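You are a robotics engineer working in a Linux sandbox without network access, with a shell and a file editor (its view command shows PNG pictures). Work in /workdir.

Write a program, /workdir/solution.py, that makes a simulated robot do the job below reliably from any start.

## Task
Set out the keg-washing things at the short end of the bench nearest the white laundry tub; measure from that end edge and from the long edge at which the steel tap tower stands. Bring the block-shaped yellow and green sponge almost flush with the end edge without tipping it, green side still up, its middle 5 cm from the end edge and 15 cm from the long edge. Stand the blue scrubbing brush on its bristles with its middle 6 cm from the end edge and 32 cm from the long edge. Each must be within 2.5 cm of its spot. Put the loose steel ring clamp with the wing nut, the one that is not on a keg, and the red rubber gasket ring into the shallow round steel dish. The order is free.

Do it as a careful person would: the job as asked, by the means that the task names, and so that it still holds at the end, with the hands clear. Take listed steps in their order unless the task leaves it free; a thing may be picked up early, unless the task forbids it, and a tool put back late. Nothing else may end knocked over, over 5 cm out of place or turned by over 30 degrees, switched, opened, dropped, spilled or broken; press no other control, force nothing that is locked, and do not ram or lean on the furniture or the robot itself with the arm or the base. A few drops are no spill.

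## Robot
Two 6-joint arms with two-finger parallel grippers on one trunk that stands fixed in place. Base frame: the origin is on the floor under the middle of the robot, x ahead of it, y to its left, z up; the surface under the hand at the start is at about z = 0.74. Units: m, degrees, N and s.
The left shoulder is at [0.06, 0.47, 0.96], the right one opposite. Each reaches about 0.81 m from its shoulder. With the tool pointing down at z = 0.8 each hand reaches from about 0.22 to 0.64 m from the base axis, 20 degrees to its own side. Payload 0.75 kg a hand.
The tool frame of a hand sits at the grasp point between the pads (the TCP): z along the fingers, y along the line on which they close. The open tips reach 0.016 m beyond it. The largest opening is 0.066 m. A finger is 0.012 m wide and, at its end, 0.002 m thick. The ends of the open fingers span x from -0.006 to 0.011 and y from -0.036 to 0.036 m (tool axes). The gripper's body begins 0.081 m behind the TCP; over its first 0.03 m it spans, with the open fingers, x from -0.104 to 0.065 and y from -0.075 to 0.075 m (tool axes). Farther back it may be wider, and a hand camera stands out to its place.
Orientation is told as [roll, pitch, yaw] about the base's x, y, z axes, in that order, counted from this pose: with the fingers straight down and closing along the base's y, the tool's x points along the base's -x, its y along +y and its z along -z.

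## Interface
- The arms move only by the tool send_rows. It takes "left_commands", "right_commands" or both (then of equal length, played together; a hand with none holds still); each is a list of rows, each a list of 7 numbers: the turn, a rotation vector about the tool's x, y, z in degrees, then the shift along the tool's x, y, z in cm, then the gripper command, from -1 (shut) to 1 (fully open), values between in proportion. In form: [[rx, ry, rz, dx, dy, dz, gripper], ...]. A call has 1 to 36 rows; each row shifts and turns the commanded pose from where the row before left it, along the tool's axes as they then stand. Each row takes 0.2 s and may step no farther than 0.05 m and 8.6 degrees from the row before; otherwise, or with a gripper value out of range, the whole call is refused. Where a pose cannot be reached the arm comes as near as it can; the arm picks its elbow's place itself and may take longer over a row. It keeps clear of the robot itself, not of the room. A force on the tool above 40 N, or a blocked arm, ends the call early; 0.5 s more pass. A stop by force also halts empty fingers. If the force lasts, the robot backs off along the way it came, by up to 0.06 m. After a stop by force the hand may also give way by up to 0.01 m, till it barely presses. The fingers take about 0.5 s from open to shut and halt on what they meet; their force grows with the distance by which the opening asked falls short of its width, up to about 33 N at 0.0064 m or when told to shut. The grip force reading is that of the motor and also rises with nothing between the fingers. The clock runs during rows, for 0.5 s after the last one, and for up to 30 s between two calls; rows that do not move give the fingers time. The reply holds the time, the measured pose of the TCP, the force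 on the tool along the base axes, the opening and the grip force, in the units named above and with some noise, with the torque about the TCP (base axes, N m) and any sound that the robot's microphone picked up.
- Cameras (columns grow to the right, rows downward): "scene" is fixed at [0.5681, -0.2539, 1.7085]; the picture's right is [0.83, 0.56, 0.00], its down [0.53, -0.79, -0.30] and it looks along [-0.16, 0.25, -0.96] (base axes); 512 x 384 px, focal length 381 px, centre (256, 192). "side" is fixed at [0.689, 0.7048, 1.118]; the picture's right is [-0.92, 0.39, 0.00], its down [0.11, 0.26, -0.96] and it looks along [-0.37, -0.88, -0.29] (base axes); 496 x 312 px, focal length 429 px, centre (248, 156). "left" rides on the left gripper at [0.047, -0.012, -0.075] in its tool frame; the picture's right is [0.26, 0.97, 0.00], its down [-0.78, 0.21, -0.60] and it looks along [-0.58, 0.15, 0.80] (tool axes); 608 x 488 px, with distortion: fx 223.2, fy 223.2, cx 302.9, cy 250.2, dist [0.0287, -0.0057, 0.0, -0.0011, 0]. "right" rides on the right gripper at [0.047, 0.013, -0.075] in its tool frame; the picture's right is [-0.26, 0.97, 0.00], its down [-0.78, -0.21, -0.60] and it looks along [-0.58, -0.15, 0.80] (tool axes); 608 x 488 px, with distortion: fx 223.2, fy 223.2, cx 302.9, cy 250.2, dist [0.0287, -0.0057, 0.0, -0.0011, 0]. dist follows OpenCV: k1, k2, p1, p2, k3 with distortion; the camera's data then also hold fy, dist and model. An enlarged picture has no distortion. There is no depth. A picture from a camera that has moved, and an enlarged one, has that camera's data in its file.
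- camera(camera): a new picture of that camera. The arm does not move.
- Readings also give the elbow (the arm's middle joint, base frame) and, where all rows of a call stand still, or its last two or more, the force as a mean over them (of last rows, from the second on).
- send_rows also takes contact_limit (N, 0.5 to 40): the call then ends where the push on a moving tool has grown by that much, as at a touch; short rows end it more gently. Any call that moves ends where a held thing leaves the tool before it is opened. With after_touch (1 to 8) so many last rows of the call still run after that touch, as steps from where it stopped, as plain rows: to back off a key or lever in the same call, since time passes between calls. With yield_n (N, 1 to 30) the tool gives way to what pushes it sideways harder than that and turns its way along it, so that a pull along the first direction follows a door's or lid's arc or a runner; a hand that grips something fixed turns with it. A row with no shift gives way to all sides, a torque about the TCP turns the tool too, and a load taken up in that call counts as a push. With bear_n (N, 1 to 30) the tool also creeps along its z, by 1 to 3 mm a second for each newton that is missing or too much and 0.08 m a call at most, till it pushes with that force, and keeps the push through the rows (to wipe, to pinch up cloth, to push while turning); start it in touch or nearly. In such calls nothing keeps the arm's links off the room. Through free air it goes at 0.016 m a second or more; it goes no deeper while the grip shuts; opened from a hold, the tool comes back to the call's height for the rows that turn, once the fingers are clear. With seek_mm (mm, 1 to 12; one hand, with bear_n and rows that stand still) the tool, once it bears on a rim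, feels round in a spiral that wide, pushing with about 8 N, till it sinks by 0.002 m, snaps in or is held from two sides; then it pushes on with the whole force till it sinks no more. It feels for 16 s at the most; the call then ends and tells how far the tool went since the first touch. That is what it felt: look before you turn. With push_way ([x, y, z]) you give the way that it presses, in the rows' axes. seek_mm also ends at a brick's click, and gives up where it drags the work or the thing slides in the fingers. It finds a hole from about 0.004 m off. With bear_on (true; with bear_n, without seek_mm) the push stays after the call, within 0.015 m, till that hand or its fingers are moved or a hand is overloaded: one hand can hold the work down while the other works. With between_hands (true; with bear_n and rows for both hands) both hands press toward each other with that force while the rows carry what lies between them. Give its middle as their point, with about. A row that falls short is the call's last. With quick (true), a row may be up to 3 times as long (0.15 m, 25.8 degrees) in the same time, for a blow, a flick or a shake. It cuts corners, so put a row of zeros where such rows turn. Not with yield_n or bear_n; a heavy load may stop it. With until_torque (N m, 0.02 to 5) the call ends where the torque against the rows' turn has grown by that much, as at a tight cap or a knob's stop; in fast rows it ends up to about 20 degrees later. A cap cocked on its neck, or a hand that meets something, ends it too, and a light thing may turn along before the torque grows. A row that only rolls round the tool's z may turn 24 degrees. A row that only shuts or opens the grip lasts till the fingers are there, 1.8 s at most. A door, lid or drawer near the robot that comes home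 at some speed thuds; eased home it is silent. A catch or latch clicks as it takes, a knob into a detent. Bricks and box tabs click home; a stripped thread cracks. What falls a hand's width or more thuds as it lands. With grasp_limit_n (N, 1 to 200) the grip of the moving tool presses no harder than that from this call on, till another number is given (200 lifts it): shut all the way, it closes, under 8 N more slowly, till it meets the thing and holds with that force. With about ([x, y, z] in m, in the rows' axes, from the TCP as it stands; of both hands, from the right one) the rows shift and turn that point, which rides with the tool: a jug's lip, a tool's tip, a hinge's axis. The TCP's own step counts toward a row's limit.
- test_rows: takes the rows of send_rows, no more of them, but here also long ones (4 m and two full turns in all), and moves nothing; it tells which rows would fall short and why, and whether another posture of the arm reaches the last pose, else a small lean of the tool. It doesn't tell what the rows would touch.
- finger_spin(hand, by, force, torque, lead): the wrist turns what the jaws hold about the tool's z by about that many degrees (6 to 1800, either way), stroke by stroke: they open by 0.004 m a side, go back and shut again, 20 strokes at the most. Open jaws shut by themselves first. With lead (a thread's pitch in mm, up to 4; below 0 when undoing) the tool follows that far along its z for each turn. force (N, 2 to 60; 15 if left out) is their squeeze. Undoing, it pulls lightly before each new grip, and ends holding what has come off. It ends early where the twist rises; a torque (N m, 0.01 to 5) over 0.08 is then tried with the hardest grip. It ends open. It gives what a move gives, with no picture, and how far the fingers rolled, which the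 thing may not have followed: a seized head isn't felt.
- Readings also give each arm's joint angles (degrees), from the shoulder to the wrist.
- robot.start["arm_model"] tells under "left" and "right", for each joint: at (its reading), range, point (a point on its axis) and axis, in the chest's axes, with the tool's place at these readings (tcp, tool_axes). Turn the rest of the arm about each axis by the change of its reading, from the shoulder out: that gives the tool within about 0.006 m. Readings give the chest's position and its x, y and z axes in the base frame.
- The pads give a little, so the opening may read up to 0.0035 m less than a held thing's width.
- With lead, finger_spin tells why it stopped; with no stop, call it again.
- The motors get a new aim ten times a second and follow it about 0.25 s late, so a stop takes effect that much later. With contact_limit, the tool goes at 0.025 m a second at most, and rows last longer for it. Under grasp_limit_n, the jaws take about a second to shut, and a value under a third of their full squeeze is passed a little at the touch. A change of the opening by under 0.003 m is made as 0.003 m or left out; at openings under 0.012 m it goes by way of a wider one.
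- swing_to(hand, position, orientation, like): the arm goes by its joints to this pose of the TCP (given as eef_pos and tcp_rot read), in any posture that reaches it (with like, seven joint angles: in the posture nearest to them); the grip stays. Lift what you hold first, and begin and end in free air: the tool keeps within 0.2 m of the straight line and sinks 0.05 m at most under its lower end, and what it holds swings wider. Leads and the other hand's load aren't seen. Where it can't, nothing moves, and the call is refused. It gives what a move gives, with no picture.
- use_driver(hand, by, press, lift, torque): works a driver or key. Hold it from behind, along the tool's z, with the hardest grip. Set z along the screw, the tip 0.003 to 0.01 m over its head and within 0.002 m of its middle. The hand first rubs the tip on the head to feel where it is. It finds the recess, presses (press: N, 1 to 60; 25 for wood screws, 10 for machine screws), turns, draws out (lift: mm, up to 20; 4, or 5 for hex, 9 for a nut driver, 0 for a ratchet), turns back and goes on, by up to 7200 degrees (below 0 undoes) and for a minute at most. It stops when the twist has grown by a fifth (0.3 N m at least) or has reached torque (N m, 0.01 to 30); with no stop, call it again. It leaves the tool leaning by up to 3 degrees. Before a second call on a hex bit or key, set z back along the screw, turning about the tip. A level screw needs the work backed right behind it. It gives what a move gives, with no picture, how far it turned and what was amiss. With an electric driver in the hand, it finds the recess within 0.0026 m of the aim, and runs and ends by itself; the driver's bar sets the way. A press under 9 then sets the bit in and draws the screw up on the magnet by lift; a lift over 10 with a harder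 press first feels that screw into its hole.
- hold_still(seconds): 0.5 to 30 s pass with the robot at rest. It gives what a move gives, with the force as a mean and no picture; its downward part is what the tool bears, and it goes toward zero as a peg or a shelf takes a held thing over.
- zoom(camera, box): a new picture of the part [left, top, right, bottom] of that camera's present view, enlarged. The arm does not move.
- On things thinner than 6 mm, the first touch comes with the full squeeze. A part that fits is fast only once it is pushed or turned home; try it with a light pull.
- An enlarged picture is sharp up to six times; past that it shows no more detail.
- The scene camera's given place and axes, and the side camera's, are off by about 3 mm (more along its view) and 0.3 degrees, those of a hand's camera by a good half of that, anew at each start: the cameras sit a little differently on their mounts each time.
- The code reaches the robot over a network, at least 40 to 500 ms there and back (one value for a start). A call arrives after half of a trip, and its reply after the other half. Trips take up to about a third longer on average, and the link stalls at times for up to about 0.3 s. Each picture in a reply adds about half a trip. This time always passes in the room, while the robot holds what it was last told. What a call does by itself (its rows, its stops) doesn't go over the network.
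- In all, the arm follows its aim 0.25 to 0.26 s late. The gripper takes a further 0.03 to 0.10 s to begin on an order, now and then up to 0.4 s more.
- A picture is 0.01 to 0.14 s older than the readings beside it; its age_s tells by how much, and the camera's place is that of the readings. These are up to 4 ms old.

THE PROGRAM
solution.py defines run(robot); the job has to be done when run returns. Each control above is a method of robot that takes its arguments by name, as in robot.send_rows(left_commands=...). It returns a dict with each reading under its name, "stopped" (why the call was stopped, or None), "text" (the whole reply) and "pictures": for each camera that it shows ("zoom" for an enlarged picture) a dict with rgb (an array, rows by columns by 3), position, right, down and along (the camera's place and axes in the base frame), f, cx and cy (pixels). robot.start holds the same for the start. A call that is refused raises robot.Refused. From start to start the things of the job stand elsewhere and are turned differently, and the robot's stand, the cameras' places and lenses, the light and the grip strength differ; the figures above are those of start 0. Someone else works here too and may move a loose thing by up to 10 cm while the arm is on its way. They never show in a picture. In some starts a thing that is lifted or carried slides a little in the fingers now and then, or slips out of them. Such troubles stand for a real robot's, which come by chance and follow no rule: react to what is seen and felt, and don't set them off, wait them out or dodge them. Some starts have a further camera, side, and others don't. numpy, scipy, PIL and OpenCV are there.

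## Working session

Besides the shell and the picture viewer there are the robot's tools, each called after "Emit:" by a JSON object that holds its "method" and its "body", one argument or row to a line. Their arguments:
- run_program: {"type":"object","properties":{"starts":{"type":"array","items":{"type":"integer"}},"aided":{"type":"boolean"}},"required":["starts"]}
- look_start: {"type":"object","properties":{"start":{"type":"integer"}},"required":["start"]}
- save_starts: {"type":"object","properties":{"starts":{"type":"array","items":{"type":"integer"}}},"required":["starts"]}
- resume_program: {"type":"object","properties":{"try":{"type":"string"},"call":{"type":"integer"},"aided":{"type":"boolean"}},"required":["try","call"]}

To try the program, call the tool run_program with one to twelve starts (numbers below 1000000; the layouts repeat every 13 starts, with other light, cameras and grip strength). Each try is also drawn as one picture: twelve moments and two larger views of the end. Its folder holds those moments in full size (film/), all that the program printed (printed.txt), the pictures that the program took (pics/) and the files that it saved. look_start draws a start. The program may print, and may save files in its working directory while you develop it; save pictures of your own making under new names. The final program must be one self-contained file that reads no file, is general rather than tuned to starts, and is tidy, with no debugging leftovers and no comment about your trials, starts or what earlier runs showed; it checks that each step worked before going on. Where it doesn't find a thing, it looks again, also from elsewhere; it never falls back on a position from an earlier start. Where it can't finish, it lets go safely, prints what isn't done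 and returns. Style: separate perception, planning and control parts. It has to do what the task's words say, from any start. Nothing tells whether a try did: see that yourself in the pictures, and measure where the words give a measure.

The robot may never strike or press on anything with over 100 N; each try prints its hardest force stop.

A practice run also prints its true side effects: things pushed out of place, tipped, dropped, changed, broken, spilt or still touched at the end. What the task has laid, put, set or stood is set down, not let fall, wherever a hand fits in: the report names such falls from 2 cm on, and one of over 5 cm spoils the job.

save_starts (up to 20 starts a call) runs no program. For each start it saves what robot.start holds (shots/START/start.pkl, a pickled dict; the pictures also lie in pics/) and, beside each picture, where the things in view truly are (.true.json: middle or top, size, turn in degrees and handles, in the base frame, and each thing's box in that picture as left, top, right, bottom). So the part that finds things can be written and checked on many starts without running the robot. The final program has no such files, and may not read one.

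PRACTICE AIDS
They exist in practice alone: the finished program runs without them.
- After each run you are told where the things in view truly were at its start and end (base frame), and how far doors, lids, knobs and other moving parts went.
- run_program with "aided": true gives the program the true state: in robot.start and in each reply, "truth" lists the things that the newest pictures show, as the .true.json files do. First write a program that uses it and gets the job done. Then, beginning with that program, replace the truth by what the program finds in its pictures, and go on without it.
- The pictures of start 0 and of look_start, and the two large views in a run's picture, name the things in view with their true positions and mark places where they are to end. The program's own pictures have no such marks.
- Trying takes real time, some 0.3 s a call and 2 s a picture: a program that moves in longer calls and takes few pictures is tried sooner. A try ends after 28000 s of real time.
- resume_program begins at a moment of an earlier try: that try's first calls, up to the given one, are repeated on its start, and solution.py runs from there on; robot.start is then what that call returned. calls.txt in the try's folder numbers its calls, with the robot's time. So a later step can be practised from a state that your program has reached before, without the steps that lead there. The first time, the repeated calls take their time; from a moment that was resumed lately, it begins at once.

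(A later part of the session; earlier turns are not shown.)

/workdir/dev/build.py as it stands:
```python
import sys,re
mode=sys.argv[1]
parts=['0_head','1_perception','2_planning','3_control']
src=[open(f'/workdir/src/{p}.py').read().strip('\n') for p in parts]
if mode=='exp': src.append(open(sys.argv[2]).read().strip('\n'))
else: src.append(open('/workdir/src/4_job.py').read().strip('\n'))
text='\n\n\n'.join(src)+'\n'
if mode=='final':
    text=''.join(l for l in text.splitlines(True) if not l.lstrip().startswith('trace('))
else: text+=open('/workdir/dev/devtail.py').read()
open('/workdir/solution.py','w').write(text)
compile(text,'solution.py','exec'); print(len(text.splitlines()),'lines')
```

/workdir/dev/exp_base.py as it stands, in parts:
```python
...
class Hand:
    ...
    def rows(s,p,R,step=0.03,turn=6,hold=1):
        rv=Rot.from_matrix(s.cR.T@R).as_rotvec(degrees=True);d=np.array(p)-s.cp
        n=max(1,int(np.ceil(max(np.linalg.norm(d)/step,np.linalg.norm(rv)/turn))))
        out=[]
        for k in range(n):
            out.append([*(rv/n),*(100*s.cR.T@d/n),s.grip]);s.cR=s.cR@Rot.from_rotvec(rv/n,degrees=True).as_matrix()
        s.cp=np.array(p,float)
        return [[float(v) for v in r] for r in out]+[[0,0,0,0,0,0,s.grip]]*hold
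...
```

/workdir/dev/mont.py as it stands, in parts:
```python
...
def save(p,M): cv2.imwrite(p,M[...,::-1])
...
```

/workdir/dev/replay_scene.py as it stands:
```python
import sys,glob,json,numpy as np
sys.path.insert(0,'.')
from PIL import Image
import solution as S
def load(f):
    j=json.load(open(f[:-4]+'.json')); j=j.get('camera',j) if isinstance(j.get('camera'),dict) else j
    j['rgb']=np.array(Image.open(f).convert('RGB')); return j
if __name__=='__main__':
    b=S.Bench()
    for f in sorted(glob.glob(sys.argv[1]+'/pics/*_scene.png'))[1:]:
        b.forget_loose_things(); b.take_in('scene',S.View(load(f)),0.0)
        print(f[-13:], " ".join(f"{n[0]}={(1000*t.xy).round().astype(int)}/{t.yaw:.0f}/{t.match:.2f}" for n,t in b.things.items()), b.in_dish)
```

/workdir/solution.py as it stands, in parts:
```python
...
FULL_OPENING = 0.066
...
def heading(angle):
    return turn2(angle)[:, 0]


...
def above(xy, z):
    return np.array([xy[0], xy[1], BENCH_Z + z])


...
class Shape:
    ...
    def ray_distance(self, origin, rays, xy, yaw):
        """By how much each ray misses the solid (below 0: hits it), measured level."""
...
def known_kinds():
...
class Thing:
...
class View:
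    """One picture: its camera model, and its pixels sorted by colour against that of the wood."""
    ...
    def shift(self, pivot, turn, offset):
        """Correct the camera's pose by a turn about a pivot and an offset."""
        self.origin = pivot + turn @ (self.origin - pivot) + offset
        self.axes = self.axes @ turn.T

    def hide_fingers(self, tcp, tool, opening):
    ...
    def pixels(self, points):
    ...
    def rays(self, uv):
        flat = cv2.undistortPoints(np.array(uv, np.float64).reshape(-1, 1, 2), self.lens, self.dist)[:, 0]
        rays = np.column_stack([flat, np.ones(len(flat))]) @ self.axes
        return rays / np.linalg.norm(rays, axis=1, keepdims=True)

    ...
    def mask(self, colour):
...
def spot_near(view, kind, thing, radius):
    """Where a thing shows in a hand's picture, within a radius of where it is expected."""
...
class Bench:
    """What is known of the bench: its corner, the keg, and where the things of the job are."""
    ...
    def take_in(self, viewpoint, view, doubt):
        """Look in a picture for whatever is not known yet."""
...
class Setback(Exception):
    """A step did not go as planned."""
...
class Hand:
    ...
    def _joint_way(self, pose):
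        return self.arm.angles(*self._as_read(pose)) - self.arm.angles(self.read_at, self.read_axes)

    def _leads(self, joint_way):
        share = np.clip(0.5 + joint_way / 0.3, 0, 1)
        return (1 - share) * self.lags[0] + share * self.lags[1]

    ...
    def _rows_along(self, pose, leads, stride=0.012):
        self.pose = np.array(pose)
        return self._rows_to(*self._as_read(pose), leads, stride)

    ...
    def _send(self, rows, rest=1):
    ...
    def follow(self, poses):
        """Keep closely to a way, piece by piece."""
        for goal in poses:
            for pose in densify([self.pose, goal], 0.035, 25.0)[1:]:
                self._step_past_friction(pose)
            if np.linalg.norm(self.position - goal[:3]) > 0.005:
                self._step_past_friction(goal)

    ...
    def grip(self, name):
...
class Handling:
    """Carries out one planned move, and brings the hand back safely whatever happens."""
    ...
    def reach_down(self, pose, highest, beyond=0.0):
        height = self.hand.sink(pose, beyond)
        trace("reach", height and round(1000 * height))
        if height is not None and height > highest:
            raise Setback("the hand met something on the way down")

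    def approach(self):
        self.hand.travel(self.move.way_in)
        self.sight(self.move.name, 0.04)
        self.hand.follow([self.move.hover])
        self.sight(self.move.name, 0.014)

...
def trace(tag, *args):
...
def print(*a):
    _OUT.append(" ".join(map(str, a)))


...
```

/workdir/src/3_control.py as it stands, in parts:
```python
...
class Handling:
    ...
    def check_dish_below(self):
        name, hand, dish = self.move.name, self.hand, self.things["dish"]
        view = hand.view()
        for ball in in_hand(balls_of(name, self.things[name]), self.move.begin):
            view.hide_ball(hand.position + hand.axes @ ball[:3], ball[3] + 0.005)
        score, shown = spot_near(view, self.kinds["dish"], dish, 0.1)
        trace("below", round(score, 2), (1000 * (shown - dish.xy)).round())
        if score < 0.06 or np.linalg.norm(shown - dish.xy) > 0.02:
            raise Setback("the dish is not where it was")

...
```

```bash
cd /workdir; cat > dev/t_below.py <<'EOF'
import sys,glob,pickle,numpy as np,cv2
sys.path.insert(0,'.')
import solution as S
from PIL import Image
from scipy.spatial.transform import Rotation as R
K=S.known_kinds(); ims=[]
for d in sys.argv[1:]:
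    L=pickle.load(open(d+'/log.pkl','rb'))
    for e in L:
        if e[0]=='send_rows': rd=e
        if e[0]=='sight' and e[1]=='dish': dish=S.Thing(e[4],e[5])
        if e[0]=='camera' and e[2] in('left','right') and e[5]['opening']==0:
            side=e[2]; st=e[5]; r=rd[4]
            at=np.array(r[side+'_eef_pos']); A=R.from_euler('xyz',r[side+'_tcp_rot'],degrees=True).as_matrix()@S.TOOL_DOWN
            v=S.View(e[4]['pictures'][side]); v.shift(at,st['turn'],st['offset']); p=at+st['offset']
            v.hide_fingers(p,st['turn']@A,r[side+'_width'])
            im=v.rgb.copy(); mk=v.mask('filled'); im[mk]=(0.7*im[mk]+0.3*np.array([255,0,255])).astype(np.uint8)
            uv=np.argwhere(np.ones(im.shape[:2]))[:,::-1]
            dd=K['dish'].shape.ray_distance(v.origin,v.rays(uv),dish.xy,0).reshape(im.shape[:2])
            im[cv2.morphologyEx((dd<=0).astype(np.uint8),cv2.MORPH_GRADIENT,np.ones((3,3),np.uint8))>0]=(0,255,0)
            ims.append(cv2.resize(im[:360],None,fx=0.66,fy=0.66,interpolation=cv2.INTER_AREA))
while len(ims)%3: ims.append(0*ims[0])
Image.fromarray(np.vstack([np.hstack(ims[i:i+3]) for i in range(0,len(ims),3)])).save('/tmp/m.png')
EOF
python dev/t_below.py runs/026*
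```

```text
(no output)
```

View /tmp/m.png

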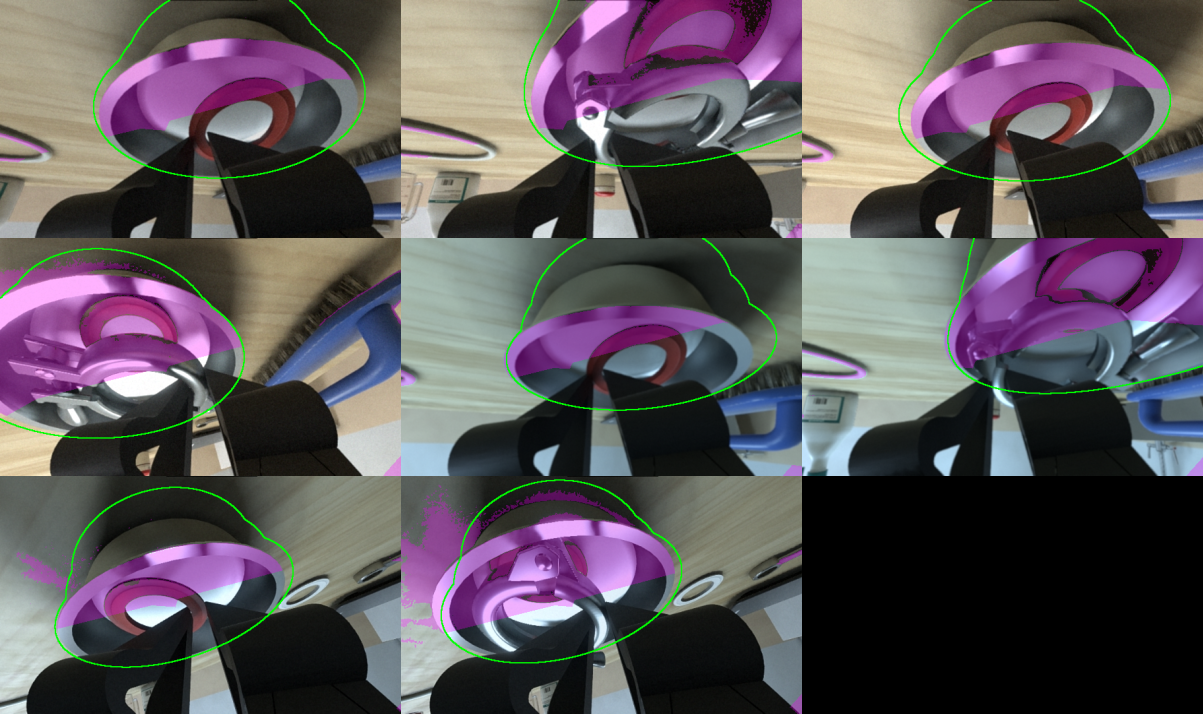

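```bash
cd /workdir; cat > dev/t_below2.py <<'EOF'
import sys,glob,pickle,numpy as np,cv2
sys.path.insert(0,'.')
import solution as S
from scipy.spatial.transform import Rotation as R
K=S.known_kinds()
for d in sys.argv[1:]:
    L=pickle.load(open(d+'/log.pkl','rb'))
    for e in L:
        if e[0]=='send_rows': rd=e
        if e[0]=='sight' and e[1]=='dish': dish=S.Thing(e[4],e[5])
        if e[0]=='camera' and e[2] in('left','right') and e[5]['opening']==0:
            side=e[2]; st=e[5]; r=rd[4]
            at=np.array(r[side+'_eef_pos']); A=R.from_euler('xyz',r[side+'_tcp_rot'],degrees=True).as_matrix()@S.TOOL_DOWN
            v=S.View(e[4]['pictures'][side]); v.shift(at,st['turn'],st['offset']); p=at+st['offset']
            v.hide_fingers(p,st['turn']@A,r[side+'_width'])
            sc,sh=S.spot_near(v,K['dish'],dish,0.1); out=f"{d[5:]} {sc:.2f} {1000*np.linalg.norm(sh-dish.xy):.0f} |"
            for rr in (0.035,0.07):
              for a in (0,90,180,270):
                t=S.Thing(dish.xy+rr*S.heading(a)); sc,sh=S.spot_near(v,K['dish'],t,0.1); out+=f" {sc:.2f}/{1000*np.linalg.norm(sh-t.xy):.0f}"
            print(out)
EOF
python dev/t_below2.py runs/026*
```

```text
026_start20021 0.20 4 | 0.17/32 0.18/34 0.22/38 0.21/34 0.15/66 0.16/70 0.22/74 0.21/70
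026_start20021 0.13 4 | 0.12/30 0.11/34 0.13/48 0.13/33 0.12/66 0.10/79 0.13/74 0.13/70
026_start30032 0.18 3 | 0.15/32 0.16/32 0.20/36 0.20/36 0.13/68 0.15/66 0.20/70 0.20/66
026_start30032 0.18 2 | 0.16/38 0.19/32 0.19/34 0.17/34 0.15/72 0.19/72 0.19/68 0.16/68
026_start31 0.18 7 | 0.15/29 0.17/38 0.21/40 0.19/31 0.13/61 0.15/74 0.21/74 0.20/64
026_start31 0.15 6 | 0.14/30 0.13/38 0.15/42 0.16/31 0.14/70 0.12/72 0.15/78 0.15/63
026_start50054 0.17 4 | 0.13/34 0.18/40 0.19/36 0.14/30 0.12/70 0.18/74 0.19/70 0.13/64
026_start50054 0.17 6 | 0.17/38 0.19/38 0.18/30 0.15/33 0.16/74 0.19/72 0.18/64 0.14/67
```

```bash
cd /workdir; sed -i 's/if score < 0.06 or/if score < 0.05 or/' src/3_control.py; python dev/build.py dev; time python dev/t_false.py; python - <<'EOF'
import pickle,numpy as np
res=pickle.load(open('/tmp/false.pkl','rb'))
for name in res[0][1]:
    a=[(round(r[name][0],2),f[5:20]) for f,r in res if f.startswith('runs')]
    print(name,sorted(a,key=lambda x:np.nan_to_num(x[0]))[:5])
EOF
```

```text
1641 lines
clamp true [0.63 0.75 0.76 0.76 0.76 0.79 0.81 0.82] n nan 3
   false [(np.float64(0.72), (0.32, -0.13)), (np.float64(0.67), (0.32, -0.13)), (np.float64(0.62), (0.32, -0.14)), (np.float64(0.59), (0.8, 0.16)), (np.float64(0.55), (0.71, -0.33)), (np.float64(0.5), (0.28, -0.19))]
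gasket true [0.75 0.78 0.84 0.92 0.95 0.97 0.98 0.98] n nan 0
   false [(np.float64(0.25), (0.56, -0.51)), (np.float64(0.24), (0.78, -0.34)), (np.float64(0.24), (0.59, -0.44)), (np.float64(0.24), (0.85, -0.48)), (np.float64(0.24), (0.67, 0.28)), (np.float64(0.24), (0.63, 0.49))]
dish true [0.73 0.76 0.76 0.78 0.78 0.79 0.8  0.82] n nan 2
   false [(np.float64(0.72), (0.6, -0.06)), (np.float64(0.57), (0.47, 0.42)), (np.float64(0.56), (0.32, 0.43)), (np.float64(0.55), (0.53, -0.25)), (np.float64(0.53), (0.28, -0.08)), (np.float64(0.52), (0.24, -0.07))]
brush true [0.97 0.98 0.98 0.99 0.99 0.99 0.99 0.99] n nan 0
   false [(np.float64(0.5), (0.69, 0.24)), (np.float64(0.49), (0.81, 0.23)), (np.float64(0.48), (0.4, 0.46)), (np.float64(0.48), (0.81, 0.04)), (np.float64(0.48), (0.77, -0.32)), (np.float64(0.48), (0.71, -0.47))]
sponge true [0.58 0.89 0.93 0.95 0.96 0.96 0.97 0.97] n nan 0
   false [(np.float64(0.5), (0.8, -0.37)), (np.float64(0.5), (0.8, 0.44)), (np.float64(0.49), (0.72, -0.37)), (np.float64(0.49), (0.8, 0.12)), (np.float64(0.49), (0.69, 0.28)), (np.float64(0.49), (0.34, -0.34))]
[('runs/025_start2002', 0.75), ('runs/026_start2002', 0.76), ('shots/2/pics/000_s', 0.76), ('shots/21/pics/000_', 0.79), ('shots/3/pics/000_s', 0.63), ('shots/8/pics/000_s', 0.76)]
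clamp [(nan, '021_start4005/p'), (0.75, '025_start20021/'), (0.76, '026_start20021/'), (0.85, '021_start6009/p'), (0.86, '019_start131/pi')]
gasket [(0.97, '019_start135/pi'), (0.98, '026_start31/pic'), (0.99, '017_start114/pi'), (1.0, '017_start108/pi'), (1.0, '017_start112/pi')]
dish [(0.73, '020_start38/pic'), (0.76, '025_start30032/'), (0.76, '026_start30032/'), (0.78, '019_start133/pi'), (0.79, '017_start116/pi')]
brush [(0.98, '025_start30032/'), (0.98, '026_start30032/'), (0.99, '017_start114/pi'), (0.99, '025_start20021/'), (0.99, '025_start40043/')]
sponge [(0.95, '021_start4005/p'), (0.97, '017_start108/pi'), (0.97, '025_start40043/'), (0.98, '017_start114/pi'), (0.98, '019_start131/pi')]
real	2m2.460s
user	2m2.658s
sys	0m0.419s
```

```bash
cd /workdir; cat > dev/t_crop.py <<'EOF'
import sys,glob,numpy as np,cv2
sys.path.insert(0,'.'); sys.path.insert(0,'dev'); sys.path.insert(0,'/tmp')
import solution as S, sol_b as B
from replay_scene import load
from PIL import Image
name=sys.argv[1]; rows=[]
for d in sys.argv[2:]:
    f=d if d.endswith('png') else sorted(glob.glob(d+'/pics/*_scene.png'))[1]; p=load(f); ims=[]
    for M in (S,B):
        b=M.Bench(); v=M.View(p); b.take_in('scene',v,0); t=b.things.get(name); print(d,M.__name__,t,np.round(v.wood,2))
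        if M is S: u,w=v.pixels(S.above(t.xy,0.02)).astype(int); ims.append(v.rgb)
        im=v.rgb.copy(); mk=v.mask(b.kinds[name].colour); im[mk]=(0.5*im[mk]+0.5*np.array([255,0,255])).astype(np.uint8); ims.append(im)
    rows.append(np.vstack([cv2.resize(i[w-40:w+40,u-40:u+40],None,fx=2.6,fy=2.6,interpolation=cv2.INTER_CUBIC) for i in ims]))
Image.fromarray(np.hstack(rows)).save('/tmp/m.png')
EOF
python dev/t_crop.py dish runs/020_start38 runs/025_start30032 runs/019_start133 runs/017_start116 shots/29/pics/000_scene.png
```

```text
runs/020_start38 solution Thing(xy=array([ 0.622, -0.144]), yaw=0.0, match=0.7276082038879395, doubt=0) [4.99 0.2  0.04]
runs/020_start38 sol_b Thing(xy=array([ 0.622, -0.144]), yaw=0.0, match=0.7474304437637329, doubt=0) [4.99 0.2  0.04]
runs/025_start30032 solution Thing(xy=array([ 0.582, -0.074]), yaw=0.0, match=0.76034015417099, doubt=0) [4.89 0.23 0.05]
runs/025_start30032 sol_b Thing(xy=array([ 0.582, -0.074]), yaw=0.0, match=0.7913020849227905, doubt=0) [4.89 0.23 0.05]
runs/019_start133 solution Thing(xy=array([ 0.522, -0.249]), yaw=0.0, match=0.7812055349349976, doubt=0) [5.15 0.32 0.1 ]
runs/019_start133 sol_b Thing(xy=array([ 0.522, -0.25 ]), yaw=0.0, match=0.8166666030883789, doubt=0) [5.14 0.32 0.1 ]
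runs/017_start116 solution Thing(xy=array([ 0.629, -0.146]), yaw=0.0, match=0.7898788452148438, doubt=0) [5.14 0.28 0.07]
runs/017_start116 sol_b Thing(xy=array([ 0.629, -0.146]), yaw=0.0, match=0.8165867328643799, doubt=0) [5.14 0.28 0.07]
shots/29/pics/000_scene.png solution None [5.02 0.29 0.08]Traceback (most recent call last):
  File "/workdir/dev/t_crop.py", line 11, in <module>
    if M is S: u,w=v.pixels(S.above(t.xy,0.02)).astype(int); ims.append(v.rgb)
                                    ^^^^
AttributeError: 'NoneType' object has no attribute 'xy'
```

View /tmp/m.png

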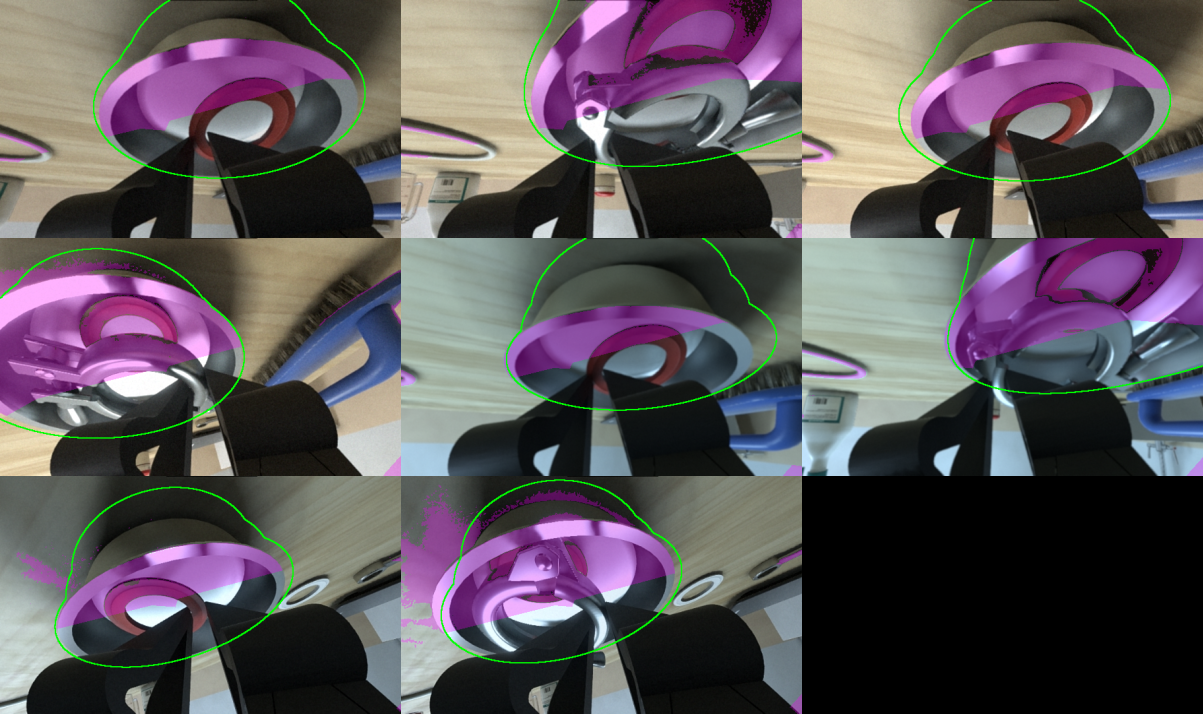

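```bash
cd /workdir; sed -i 's/S.above(t.xy,0.02)/S.above(t.xy if t else (0.521,-0.248),0.02)/' dev/t_crop.py; python dev/t_crop.py dish runs/020_start38 runs/025_start30032 runs/019_start133 runs/017_start116 shots/29/pics/000_scene.png | tail -2
```

```text
shots/29/pics/000_scene.png solution None [5.02 0.29 0.08]
shots/29/pics/000_scene.png sol_b Thing(xy=array([ 0.526, -0.252]), yaw=0.0, match=0.5637238025665283, doubt=0) [5.01 0.29 0.08]
```

View /tmp/m.png

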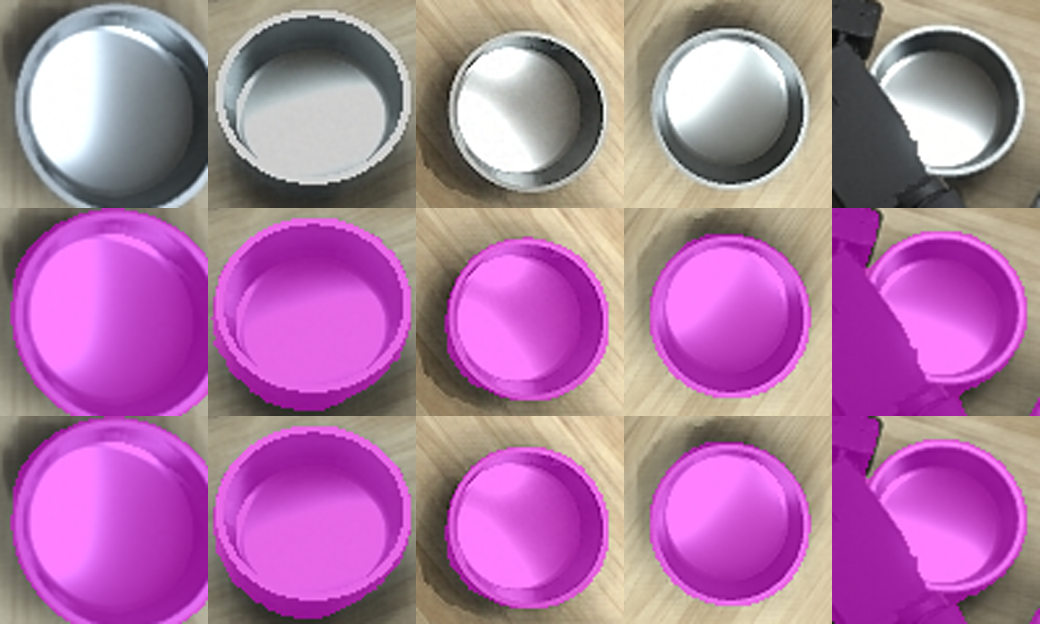

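```bash
cd /workdir; python dev/build.py dev; cat >> solution.py <<'EOF'


MOST_MOVES = {"brush": 4}
_stand = Handling.stand
_n = []


def _drop(self):
    if len(_n) >= 2:
        return _stand(self)
    _n.append(1)
    h = self.hand
    self.approach()
    self.reach_down(self.move.begin, 0.008)
    h.grip("brush")
    h.follow(self.move.route[:1])
    goal = h.pose + 0.3 * (self.move.route[-1] - h.pose)
    rows = h._rows_along(goal, h._leads(h._joint_way(goal)))
    h.opening = 0.029
    h.held_width = None
    for r in rows:
        r[6] = 2 * h.opening / FULL_OPENING - 1
    h._send(rows, rest=3)
    h.opening = 0.0
    h._send([], rest=4)
    trace("after", h.width)
    raise Setback("test drop")


Handling.stand = _drop
EOF
```

```text
1641 lines
```

Emit:
{"method": "run_program", "body": {
  "starts": [4]
}}

```text
start 4: the program ran to its end; ended at 149 s after 80 calls; force stops 0; side effects: none; picture: runs/027_start4/film.png
truly, at the start (base frame, m): sponge middle [0.362, 0.158, 0.756]; bench top [0.55, -0.465, 0.74], turned 90.0 degrees; scrubbing brush middle [0.59, 0.073, 0.782], turned -180.0 degrees; spare clamp middle [0.356, -0.257, 0.749], turned 8.0 degrees; steel parts dish middle [0.614, -0.17, 0.76], turned 167.0 degrees; red spare gasket middle [0.36, -0.052, 0.742], turned -127.0 degrees; small keg clamp jaw middle [0.433, -0.399, 1.057], turned to -0.2 degrees (shut 0.0, open 115.0); spare clamp wing nut middle [0.392, -0.199, 0.75], turned to 46.1 degrees (shut 0.0, open 2520.0); spare clamp jaw middle [0.348, -0.22, 0.749], turned to -0.1 degrees (shut 0.0, open 115.0); small keg gas post middle [0.417, -0.412, 1.081], turned to 0.0 degrees (shut 0.0, open 180.0); small keg clamp wing nut middle [0.481,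 -0.391, 1.057], turned to 4.8 degrees (shut 0.0, open 2520.0); spare clamp swing bolt middle [0.396, -0.23, 0.75], turned to 0.1 degrees (shut 0.0, open 95.0); small keg cap middle [0.43, -0.421, 0.983], turned 90.0 degrees; small keg clamp middle [0.43, -0.436, 1.057], turned -8.0 degrees; small keg middle [0.43, -0.42, 0.898], turned 90.0 degrees; small keg beer post middle [0.455, -0.448, 1.194], turned to 0.0 degrees (shut 0.0, open 180.0)
truly, at the end (base frame, m): sponge middle [0.362, 0.158, 0.756]; bench top [0.55, -0.465, 0.74], turned 90.0 degrees; scrubbing brush middle [0.593, 0.226, 0.782], turned -180.0 degrees; spare clamp middle [0.356, -0.257, 0.749], turned 8.0 degrees; steel parts dish middle [0.614, -0.17, 0.76], turned 167.0 degrees; red spare gasket middle [0.36, -0.052, 0.742], turned -127.0 degrees; spare clamp jaw middle [0.348, -0.22, 0.749], turned to -0.1 degrees (shut 0.0, open 115.0); small keg gas post middle [0.417, -0.412, 1.081], turned to 0.0 degrees (shut 0.0, open 180.0); small keg clamp jaw middle [0.433, -0.399, 1.057], turned to -0.2 degrees (shut 0.0, open 115.0); spare clamp wing nut middle [0.392, -0.199, 0.75], turned to 46.1 degrees (shut 0.0, open 2520.0); small keg cap middle [0.43, -0.421, 0.983], turned 90.0 degrees; small keg clamp middle [0.43, -0.436, 1.057], turned -8.0 degrees; spare clamp swing bolt middle [0.396, -0.23, 0.75], turned to 0.1 degrees (shut 0.0, open 95.0); small keg clamp wing nut middle [0.481, -0.391, 1.057], turned to 4.8 degrees (shut 0.0, open 2520.0); small keg middle [0.43, -0.42, 0.898], turned 90.0 degrees; small keg beer post middle [0.455, -0.448, 1.194], turned to 0.0 degrees (shut 0.0, open 180.0)
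truly, parts that move: small keg clamp jaw turns from 0 (shut) to 115 (open) degrees: -0.2 at the start, -0.2 to -0.2 on the way, -0.2 at the end; spare clamp wing nut turns from 0 (shut) to 2520 (open) degrees: 46.1 at the start, 46.1 to 46.1 on the way, 46.1 at the end; spare clamp jaw turns from 0 (shut) to 115 (open) degrees: -0.1 at the start, -0.1 to -0.1 on the way, -0.1 at the end; small keg gas post turns from 0 (shut) to 180 (open) degrees: 0 at the start, 0 to 0 on the way, 0 at the end; small keg clamp wing nut turns from 0 (shut) to 2520 (open) degrees: 4.8 at the start, 4.8 to 4.8 on the way, 4.8 at the end; spare clamp swing bolt turns from 0 (shut) to 95 (open) degrees: 0.1 at the start, 0.1 to 0.1 on the way, 0.1 at the end; small keg beer post turns from 0 (shut) to 180 (open) degrees: 0 at the start, 0 to 0 on the way, 0 at the end; kitchen scale tare button slides from 0 (shut) to 2 (open) mm: -0 at the start, -0 to -0 on the way, -0 at the end
brush: test drop | brush: test drop | all done
```

```bash
cd /workdir; cat runs/027_start4/trace.txt | grep -v sight | cut -c1-170; python dev/build.py dev
```

```text
  survey scene k=[ 439 -423]/0/1.23 d=[ 622 -173]/0/0.99 g=[369 -56]/0/1.00 c=[ 361 -245]/8/0.93 b=[597  69]/0/1.00 s=[370 154]/1/0.99 set()
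  MOVE brush left [589.  69.] [ 0. 50.  0.] [592. 220.] [ 0. 50.  0.] 5.8
  reach None
  grip brush 0.023
  after 0.0
brush: test drop
  survey scene k=[ 439 -423]/0/1.23 d=[ 622 -173]/0/0.99 g=[369 -56]/0/1.00 c=[ 361 -245]/8/0.92 b=[599 113]/2/1.00 s=[370 154]/1/1.00 set()
  MOVE brush left [605. 113.] [ 2. 45.  0.] [606. 220.] [ 0. 45.  0.] 2.8
  reach None
  grip brush 0.0231
  after 0.0252
brush: test drop
  survey scene k=[ 439 -423]/0/1.23 d=[ 622 -173]/0/0.99 g=[369 -56]/0/1.00 c=[ 361 -245]/9/0.92 b=[598 152]/-0/1.00 s=[370 154]/1/0.99 set()
  MOVE brush left [604. 152.] [-0. 35.  0.] [606. 220.] [ 0. 35.  0.] 1.1
  reach None
  grip brush 0.0221
  touch -1
  survey scene k=[ 439 -423]/0/1.23 d=[ 622 -173]/0/0.99 g=[369 -56]/0/1.00 c=[ 361 -245]/9/0.93 b=[600 221]/-0/1.00 s=[370 154]/1/1.00 set()
all done
1641 lines
```

```bash
cd /workdir; python dev/build.py dev; cat >> solution.py <<'EOF'


MOST_MOVES = {"gasket": 4, "clamp": 4}
_check = Handling.check_dish_below
_n = []


def _fail(self):
    _check(self)
    if self.move.name not in _n:
        _n.append(self.move.name)
        raise Setback("test: forced failure")


Handling.check_dish_below = _fail
EOF
```

```text
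1641 lines
```

Emit:
{"method": "run_program", "body": {
  "starts": [10,8]
}}

```text
start 10: the program ran to its end; ended at 314 s after 159 calls; force stops 0; side effects: none; picture: runs/028_start10/film.png
truly, at the start (base frame, m): sponge middle [0.304, 0.195, 0.756]; bench top [0.55, -0.415, 0.74], turned 90.0 degrees; scrubbing brush middle [0.58, 0.167, 0.782], turned -180.0 degrees; spare clamp middle [0.327, -0.188, 0.749], turned -174.0 degrees; steel parts dish middle [0.599, -0.059, 0.76], turned 127.0 degrees; red spare gasket middle [0.348, 0.041, 0.742], turned -8.0 degrees; spare clamp swing bolt middle [0.286, -0.214, 0.75], turned to 0.1 degrees (shut 0.0, open 95.0); spare clamp jaw middle [0.334, -0.226, 0.749], turned to -0.1 degrees (shut 0.0, open 115.0); spare clamp wing nut middle [0.29, -0.245, 0.75], turned to 45.9 degrees (shut 0.0, open 2520.0); small keg clamp jaw middle [0.433, -0.349, 1.057], turned to -0.2 degrees (shut 0.0, open 115.0); small keg clamp wing nut middle [0.481, -0.341, 1.057], turned to 4.7 degrees (shut 0.0, open 2520.0); small keg cap middle [0.43, -0.371, 0.983], turned 90.0 degrees; small keg gas post middle [0.417, -0.362, 1.081], turned to 0.0 degrees (shut 0.0, open 180.0); small keg middle [0.43, -0.37, 0.898], turned 90.0 degrees; small keg clamp middle [0.43, -0.386, 1.057], turned -8.0 degrees; small keg beer post middle [0.455, -0.398, 1.194], turned to 0.0 degrees (shut 0.0, open 180.0)
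truly, at the end (base frame, m): sponge middle [0.304, 0.195, 0.756]; bench top [0.55, -0.415, 0.74], turned 90.0 degrees; scrubbing brush middle [0.58, 0.167, 0.782], turned -180.0 degrees; spare clamp middle [0.572, -0.044, 0.755], turned -113.0 degrees; steel parts dish middle [0.6, -0.061, 0.76], turned 128.0 degrees; red spare gasket middle [0.593, -0.067, 0.744], turned 14.0 degrees; small keg gas post middle [0.417, -0.362, 1.081], turned to 0.0 degrees (shut 0.0, open 180.0); small keg clamp jaw middle [0.433, -0.349, 1.057], turned to -0.2 degrees (shut 0.0, open 115.0); small keg cap middle [0.43, -0.371, 0.983], turned 90.0 degrees; small keg clamp middle [0.43, -0.386, 1.057], turned -8.0 degrees; small keg clamp wing nut middle [0.481, -0.341, 1.057], turned to 4.7 degrees (shut 0.0, open 2520.0); small keg middle [0.43, -0.37, 0.898], turned 90.0 degrees; small keg beer post middle [0.455, -0.398, 1.194], turned to 0.0 degrees (shut 0.0, open 180.0)
truly, parts that move: spare clamp swing bolt turns from 0 (shut) to 95 (open) degrees: 0.1 at the start, -0 to 0.1 on the way, -0 at the end; spare clamp jaw turns from 0 (shut) to 115 (open) degrees: -0.1 at the start, -0.1 to -0 on the way, -0 at the end; spare clamp wing nut turns from 0 (shut) to 2520 (open) degrees: 45.9 at the start, 45.9 to 47.7 on the way, 47.7 at the end; small keg clamp jaw turns from 0 (shut) to 115 (open) degrees: -0.2 at the start, -0.2 to -0.2 on the way, -0.2 at the end; small keg clamp wing nut turns from 0 (shut) to 2520 (open) degrees: 4.7 at the start, 4.7 to 4.7 on the way, 4.7 at the end; small keg gas post turns from 0 (shut) to 180 (open) degrees: 0 at the start, 0 to 0 on the way, 0 at the end; small keg beer post turns from 0 (shut) to 180 (open) degrees: 0 at the start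, 0 to 0 on the way, 0 at the end; dial turns from 0 (shut) to 355 (open) degrees: 0 at the start, 0 to 0 on the way, 0 at the end
gasket: test: forced failure | clamp: test: forced failure | all done

start 8: the program ran to its end; ended at 353 s after 211 calls; force stops 0; side effects: none; picture: runs/028_start8/film.png
truly, at the start (base frame, m): sponge middle [0.341, 0.281, 0.756]; bench top [0.55, -0.365, 0.74], turned 90.0 degrees; scrubbing brush middle [0.618, 0.172, 0.782], turned -180.0 degrees; spare clamp middle [0.334, -0.146, 0.749], turned 168.0 degrees; steel parts dish middle [0.556, 0.034, 0.76], turned 180.0 degrees; red spare gasket middle [0.398, 0.009, 0.742], turned 126.0 degrees; spare clamp swing bolt middle [0.287, -0.158, 0.75], turned to 0.1 degrees (shut 0.0, open 95.0); spare clamp jaw middle [0.329, -0.183, 0.749], turned to -0.1 degrees (shut 0.0, open 115.0); spare clamp wing nut middle [0.281, -0.188, 0.75], turned to 46.1 degrees (shut 0.0, open 2520.0); small keg clamp jaw middle [0.433, -0.299, 1.057], turned to -0.2 degrees (shut 0.0, open 115.0); small keg clamp wing nut middle [0.481, -0.291, 1.057], turned to 4.8 degrees (shut 0.0, open 2520.0); small keg cap middle [0.43, -0.321, 0.983], turned 90.0 degrees; small keg gas post middle [0.416, -0.312, 1.081], turned to 0.0 degrees (shut 0.0, open 180.0); small keg middle [0.43, -0.32, 0.898], turned 90.0 degrees; small keg clamp swing bolt middle [0.476, -0.322, 1.057], turned to 0.1 degrees (shut 0.0, open 95.0); small keg clamp middle [0.43, -0.337, 1.057], turned -8.0 degrees
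truly, at the end (base frame, m): sponge middle [0.341, 0.281, 0.756]; bench top [0.55, -0.365, 0.74], turned 90.0 degrees; scrubbing brush middle [0.618, 0.172, 0.782], turned -180.0 degrees; spare clamp middle [0.466, -0.099, 0.785], turned 125.0 degrees; steel parts dish middle [0.505, -0.038, 0.76], turned 179.0 degrees; red spare gasket middle [0.497, -0.04, 0.744], turned 154.0 degrees; small keg gas post middle [0.416, -0.312, 1.081], turned to 0.0 degrees (shut 0.0, open 180.0); small keg clamp jaw middle [0.433, -0.299, 1.057], turned to -0.2 degrees (shut 0.0, open 115.0); small keg clamp middle [0.43, -0.337, 1.057], turned -8.0 degrees; small keg cap middle [0.43, -0.321, 0.983], turned 90.0 degrees; small keg clamp wing nut middle [0.481, -0.291, 1.057], turned to 4.8 degrees (shut 0.0, open 2520.0); small keg clamp swing bolt middle [0.476, -0.322, 1.057], turned to 0.1 degrees (shut 0.0, open 95.0); small keg middle [0.43, -0.32, 0.898], turned 90.0 degrees; small keg beer post middle [0.455, -0.348, 1.194], turned to 0.0 degrees (shut 0.0, open 180.0); spare clamp wing nut middle [0.407, -0.081, 0.756], turned to 53.3 degrees (shut 0.0, open 2520.0); spare clamp swing bolt middle [0.427, -0.071, 0.777], turned to -0.0 degrees (shut 0.0, open 95.0)
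truly, parts that move: spare clamp swing bolt turns from 0 (shut) to 95 (open) degrees: 0.1 at the start, -0 to 0.1 on the way, -0 at the end; spare clamp jaw turns from 0 (shut) to 115 (open) degrees: -0.1 at the start, -0.1 to -0 on the way, -0 at the end; spare clamp wing nut turns from 0 (shut) to 2520 (open) degrees: 46.1 at the start, 46.1 to 53.3 on the way, 53.3 at the end; small keg clamp jaw turns from 0 (shut) to 115 (open) degrees: -0.2 at the start, -0.2 to -0.2 on the way, -0.2 at the end; small keg clamp wing nut turns from 0 (shut) to 2520 (open) degrees: 4.8 at the start, 4.8 to 4.8 on the way, 4.8 at the end; small keg gas post turns from 0 (shut) to 180 (open) degrees: 0 at the start, 0 to 0 on the way, 0 at the end; small keg clamp swing bolt turns from 0 (shut) to 95 (open) degrees: 0.1 at the start, 0.1 to 0.1 on the way, 0.1 at the end; spare clamp washer slides from 0 (shut) to 10 (open) mm: 0.2 at the start, 0.2 to 0.2 on the way, 0.2 at the end
gasket: the dish is not where it was | gasket: test: forced failure | clamp: test: forced failure | clamp: the right hand lost what it held | not found: clamp | not done: clamp
```

```bash
cd /workdir; for s in 10 8; do cat runs/028_start$s/trace.txt | grep -v sight | cut -c1-120; done; python dev/build.py dev
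```

```text
  survey scene k=[ 430 -372]/0/1.07 d=[597 -60]/0/1.00 g=[346  38]/0/1.00 c=[ 332 -208]/-173/0.89 b=[577 165]/0/1.00 s=[
  MOVE gasket right [342.  12.] [ 0. 20.  0.] [574. -93.] [  1.  44. -10.] 7.7
  touch 1
  grip gasket 0.0104
  below 0.11 [ 4. -4.]
gasket: test: forced failure
  survey scene k=[ 430 -372]/0/1.07 d=[597 -60]/0/1.00 g=[338  36]/0/1.00 c=[ 333 -208]/-175/0.89 b=[577 165]/0/1.00 s=[
  MOVE gasket right [340.   9.] [15. 20.  0.] [574. -93.] [  1.  44. -10.] 7.8
  touch 1
  grip gasket 0.0095
  below 0.11 [ 2. -2.]
  reach 0
  survey scene k=[ 430 -372]/0/1.07 d=[595 -62]/0/0.94 g=[580 -70]/0/0.99 c=[ 332 -208]/-174/0.90 b=[577 165]/0/1.00 s=[
  MOVE clamp right [ 355. -184.] [-44.  32.   0.] [573. -25.] [13. 44. 10.] 10.3
  touch 3
  grip clamp 0.0097
  below 0.14 [8. 2.]
clamp: test: forced failure
  survey scene k=[ 430 -372]/0/1.07 d=[595 -62]/0/0.93 g=[580 -70]/0/0.99 c=[ 329 -207]/-178/0.89 b=[577 165]/0/1.00 s=[
  MOVE clamp right [ 357. -189.] [-58.  32.   0.] [571. -26.] [13. 44. 10.] 11.7
  touch -2
  grip clamp 0.0101
  below 0.14 [8. 2.]
  reach 16
  survey scene k=[ 430 -372]/0/1.07 d=[598 -62]/0/0.97 b=[577 165]/0/1.00 s=[300 192]/1/1.00 {'clamp', 'gasket'}
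all done
  restate right
  survey scene k=[ 427 -315]/0/1.11 d=[552  38]/0/1.00 g=[395  13]/0/0.77 c=[ 333 -160]/168/0.74 b=[613 175]/0/1.00 s=[3
  MOVE gasket left [383. -11.] [-15.  26.   0.] [535.  41.] [-41.  32. -10.] 1.6
  restate left
  restate left
  restate left
  restate left
  restate left
  touch 5
  grip gasket 0.0093
  restate left
  restate left
  below 0.02 [-76. -20.]
gasket: the dish is not where it was
  restate left
  restate left
  restate left
  restate left
  restate left
  survey scene k=[ 427 -315]/0/1.11 d=[494 -40]/0/0.86 g=[391  69]/0/1.00 c=[ 333 -160]/168/0.74 b=[614 175]/-0/0.99 s=[
  MOVE gasket right [391.  42.] [15. 32.  0.] [491. -64.] [  9.  32. -10.] 1.4
  touch 5
  grip gasket 0.0091
  below 0.12 [ 4. -8.]
gasket: test: forced failure
  survey scene k=[ 427 -315]/0/1.11 d=[493 -40]/0/1.00 g=[383  65]/0/1.00 c=[ 333 -160]/169/0.89 b=[614 175]/0/0.99 s=[3
  MOVE gasket right [391.  40.] [30. 26.  0.] [490. -64.] [  9.  32. -10.] 1.2
  touch 4
  grip gasket 0.0091
  below 0.13 [ 4. -8.]
  reach -1
  survey scene k=[ 427 -315]/0/1.11 d=[494 -39]/0/0.96 g=[488 -42]/0/0.97 c=[ 333 -159]/168/0.90 b=[613 175]/-0/1.00 s=[
  MOVE clamp right [ 362. -143.] [-62.  38.   0.] [485.  -2.] [ 9. 32. 10.] 5.5
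  touch 5
  grip clamp 0.0101
  below 0.08 [ 2. -4.]
clamp: test: forced failure
  survey scene k=[ 427 -315]/0/1.11 d=[492 -42]/0/0.97 g=[486 -45]/0/0.98 c=[ 333 -160]/167/0.90 b=[614 175]/0/0.99 s=[3
  MOVE clamp right [ 334. -126.] [-3. 20.  0.] [482.  -5.] [21. 32.  0.] 5.8
  touch 3
  grip clamp 0.0103
clamp: the right hand lost what it held
  survey scene k=[ 427 -315]/0/1.11 d=[501 -33]/0/0.87 g=[495 -36]/0/0.97 b=[613 175]/-0/0.99 s=[338 284]/0/0.98 {'gaske
  survey scene k=[ 427 -315]/0/1.11 d=[501 -33]/0/0.87 g=[495 -36]/0/0.97 b=[613 175]/-0/0.99 s=[338 284]/0/0.98 {'gaske
  survey side k=[ 427 -315]/0/1.11 d=[501 -33]/0/0.87 g=[495 -36]/0/0.97 b=[613 175]/-0/0.99 s=[338 284]/0/0.98 {'gasket
  survey (0.22, -0.14, 1.1, -15, 12, 0) k=[ 427 -315]/0/1.11 d=[501 -33]/0/0.87 g=[495 -36]/0/0.97 b=[613 175]/-0/0.99 s
  survey (0.27, 0.24, 1.02, 0, 5, 0) k=[ 427 -315]/0/1.11 d=[501 -33]/0/0.87 g=[495 -36]/0/0.97 b=[613 175]/-0/0.99 s=[3
  survey (0.4, 0.1, 1.02, -20, 20, 0) k=[ 427 -315]/0/1.11 d=[501 -33]/0/0.87 g=[495 -36]/0/0.97 b=[613 175]/-0/0.99 s=[
  survey (0.42, -0.06, 1.02, 0, 15, 0) k=[ 427 -315]/0/1.11 d=[501 -33]/0/0.87 g=[495 -36]/0/0.97 b=[613 175]/-0/0.99 s=
not found: clamp
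not done: clamp
1641 lines
```

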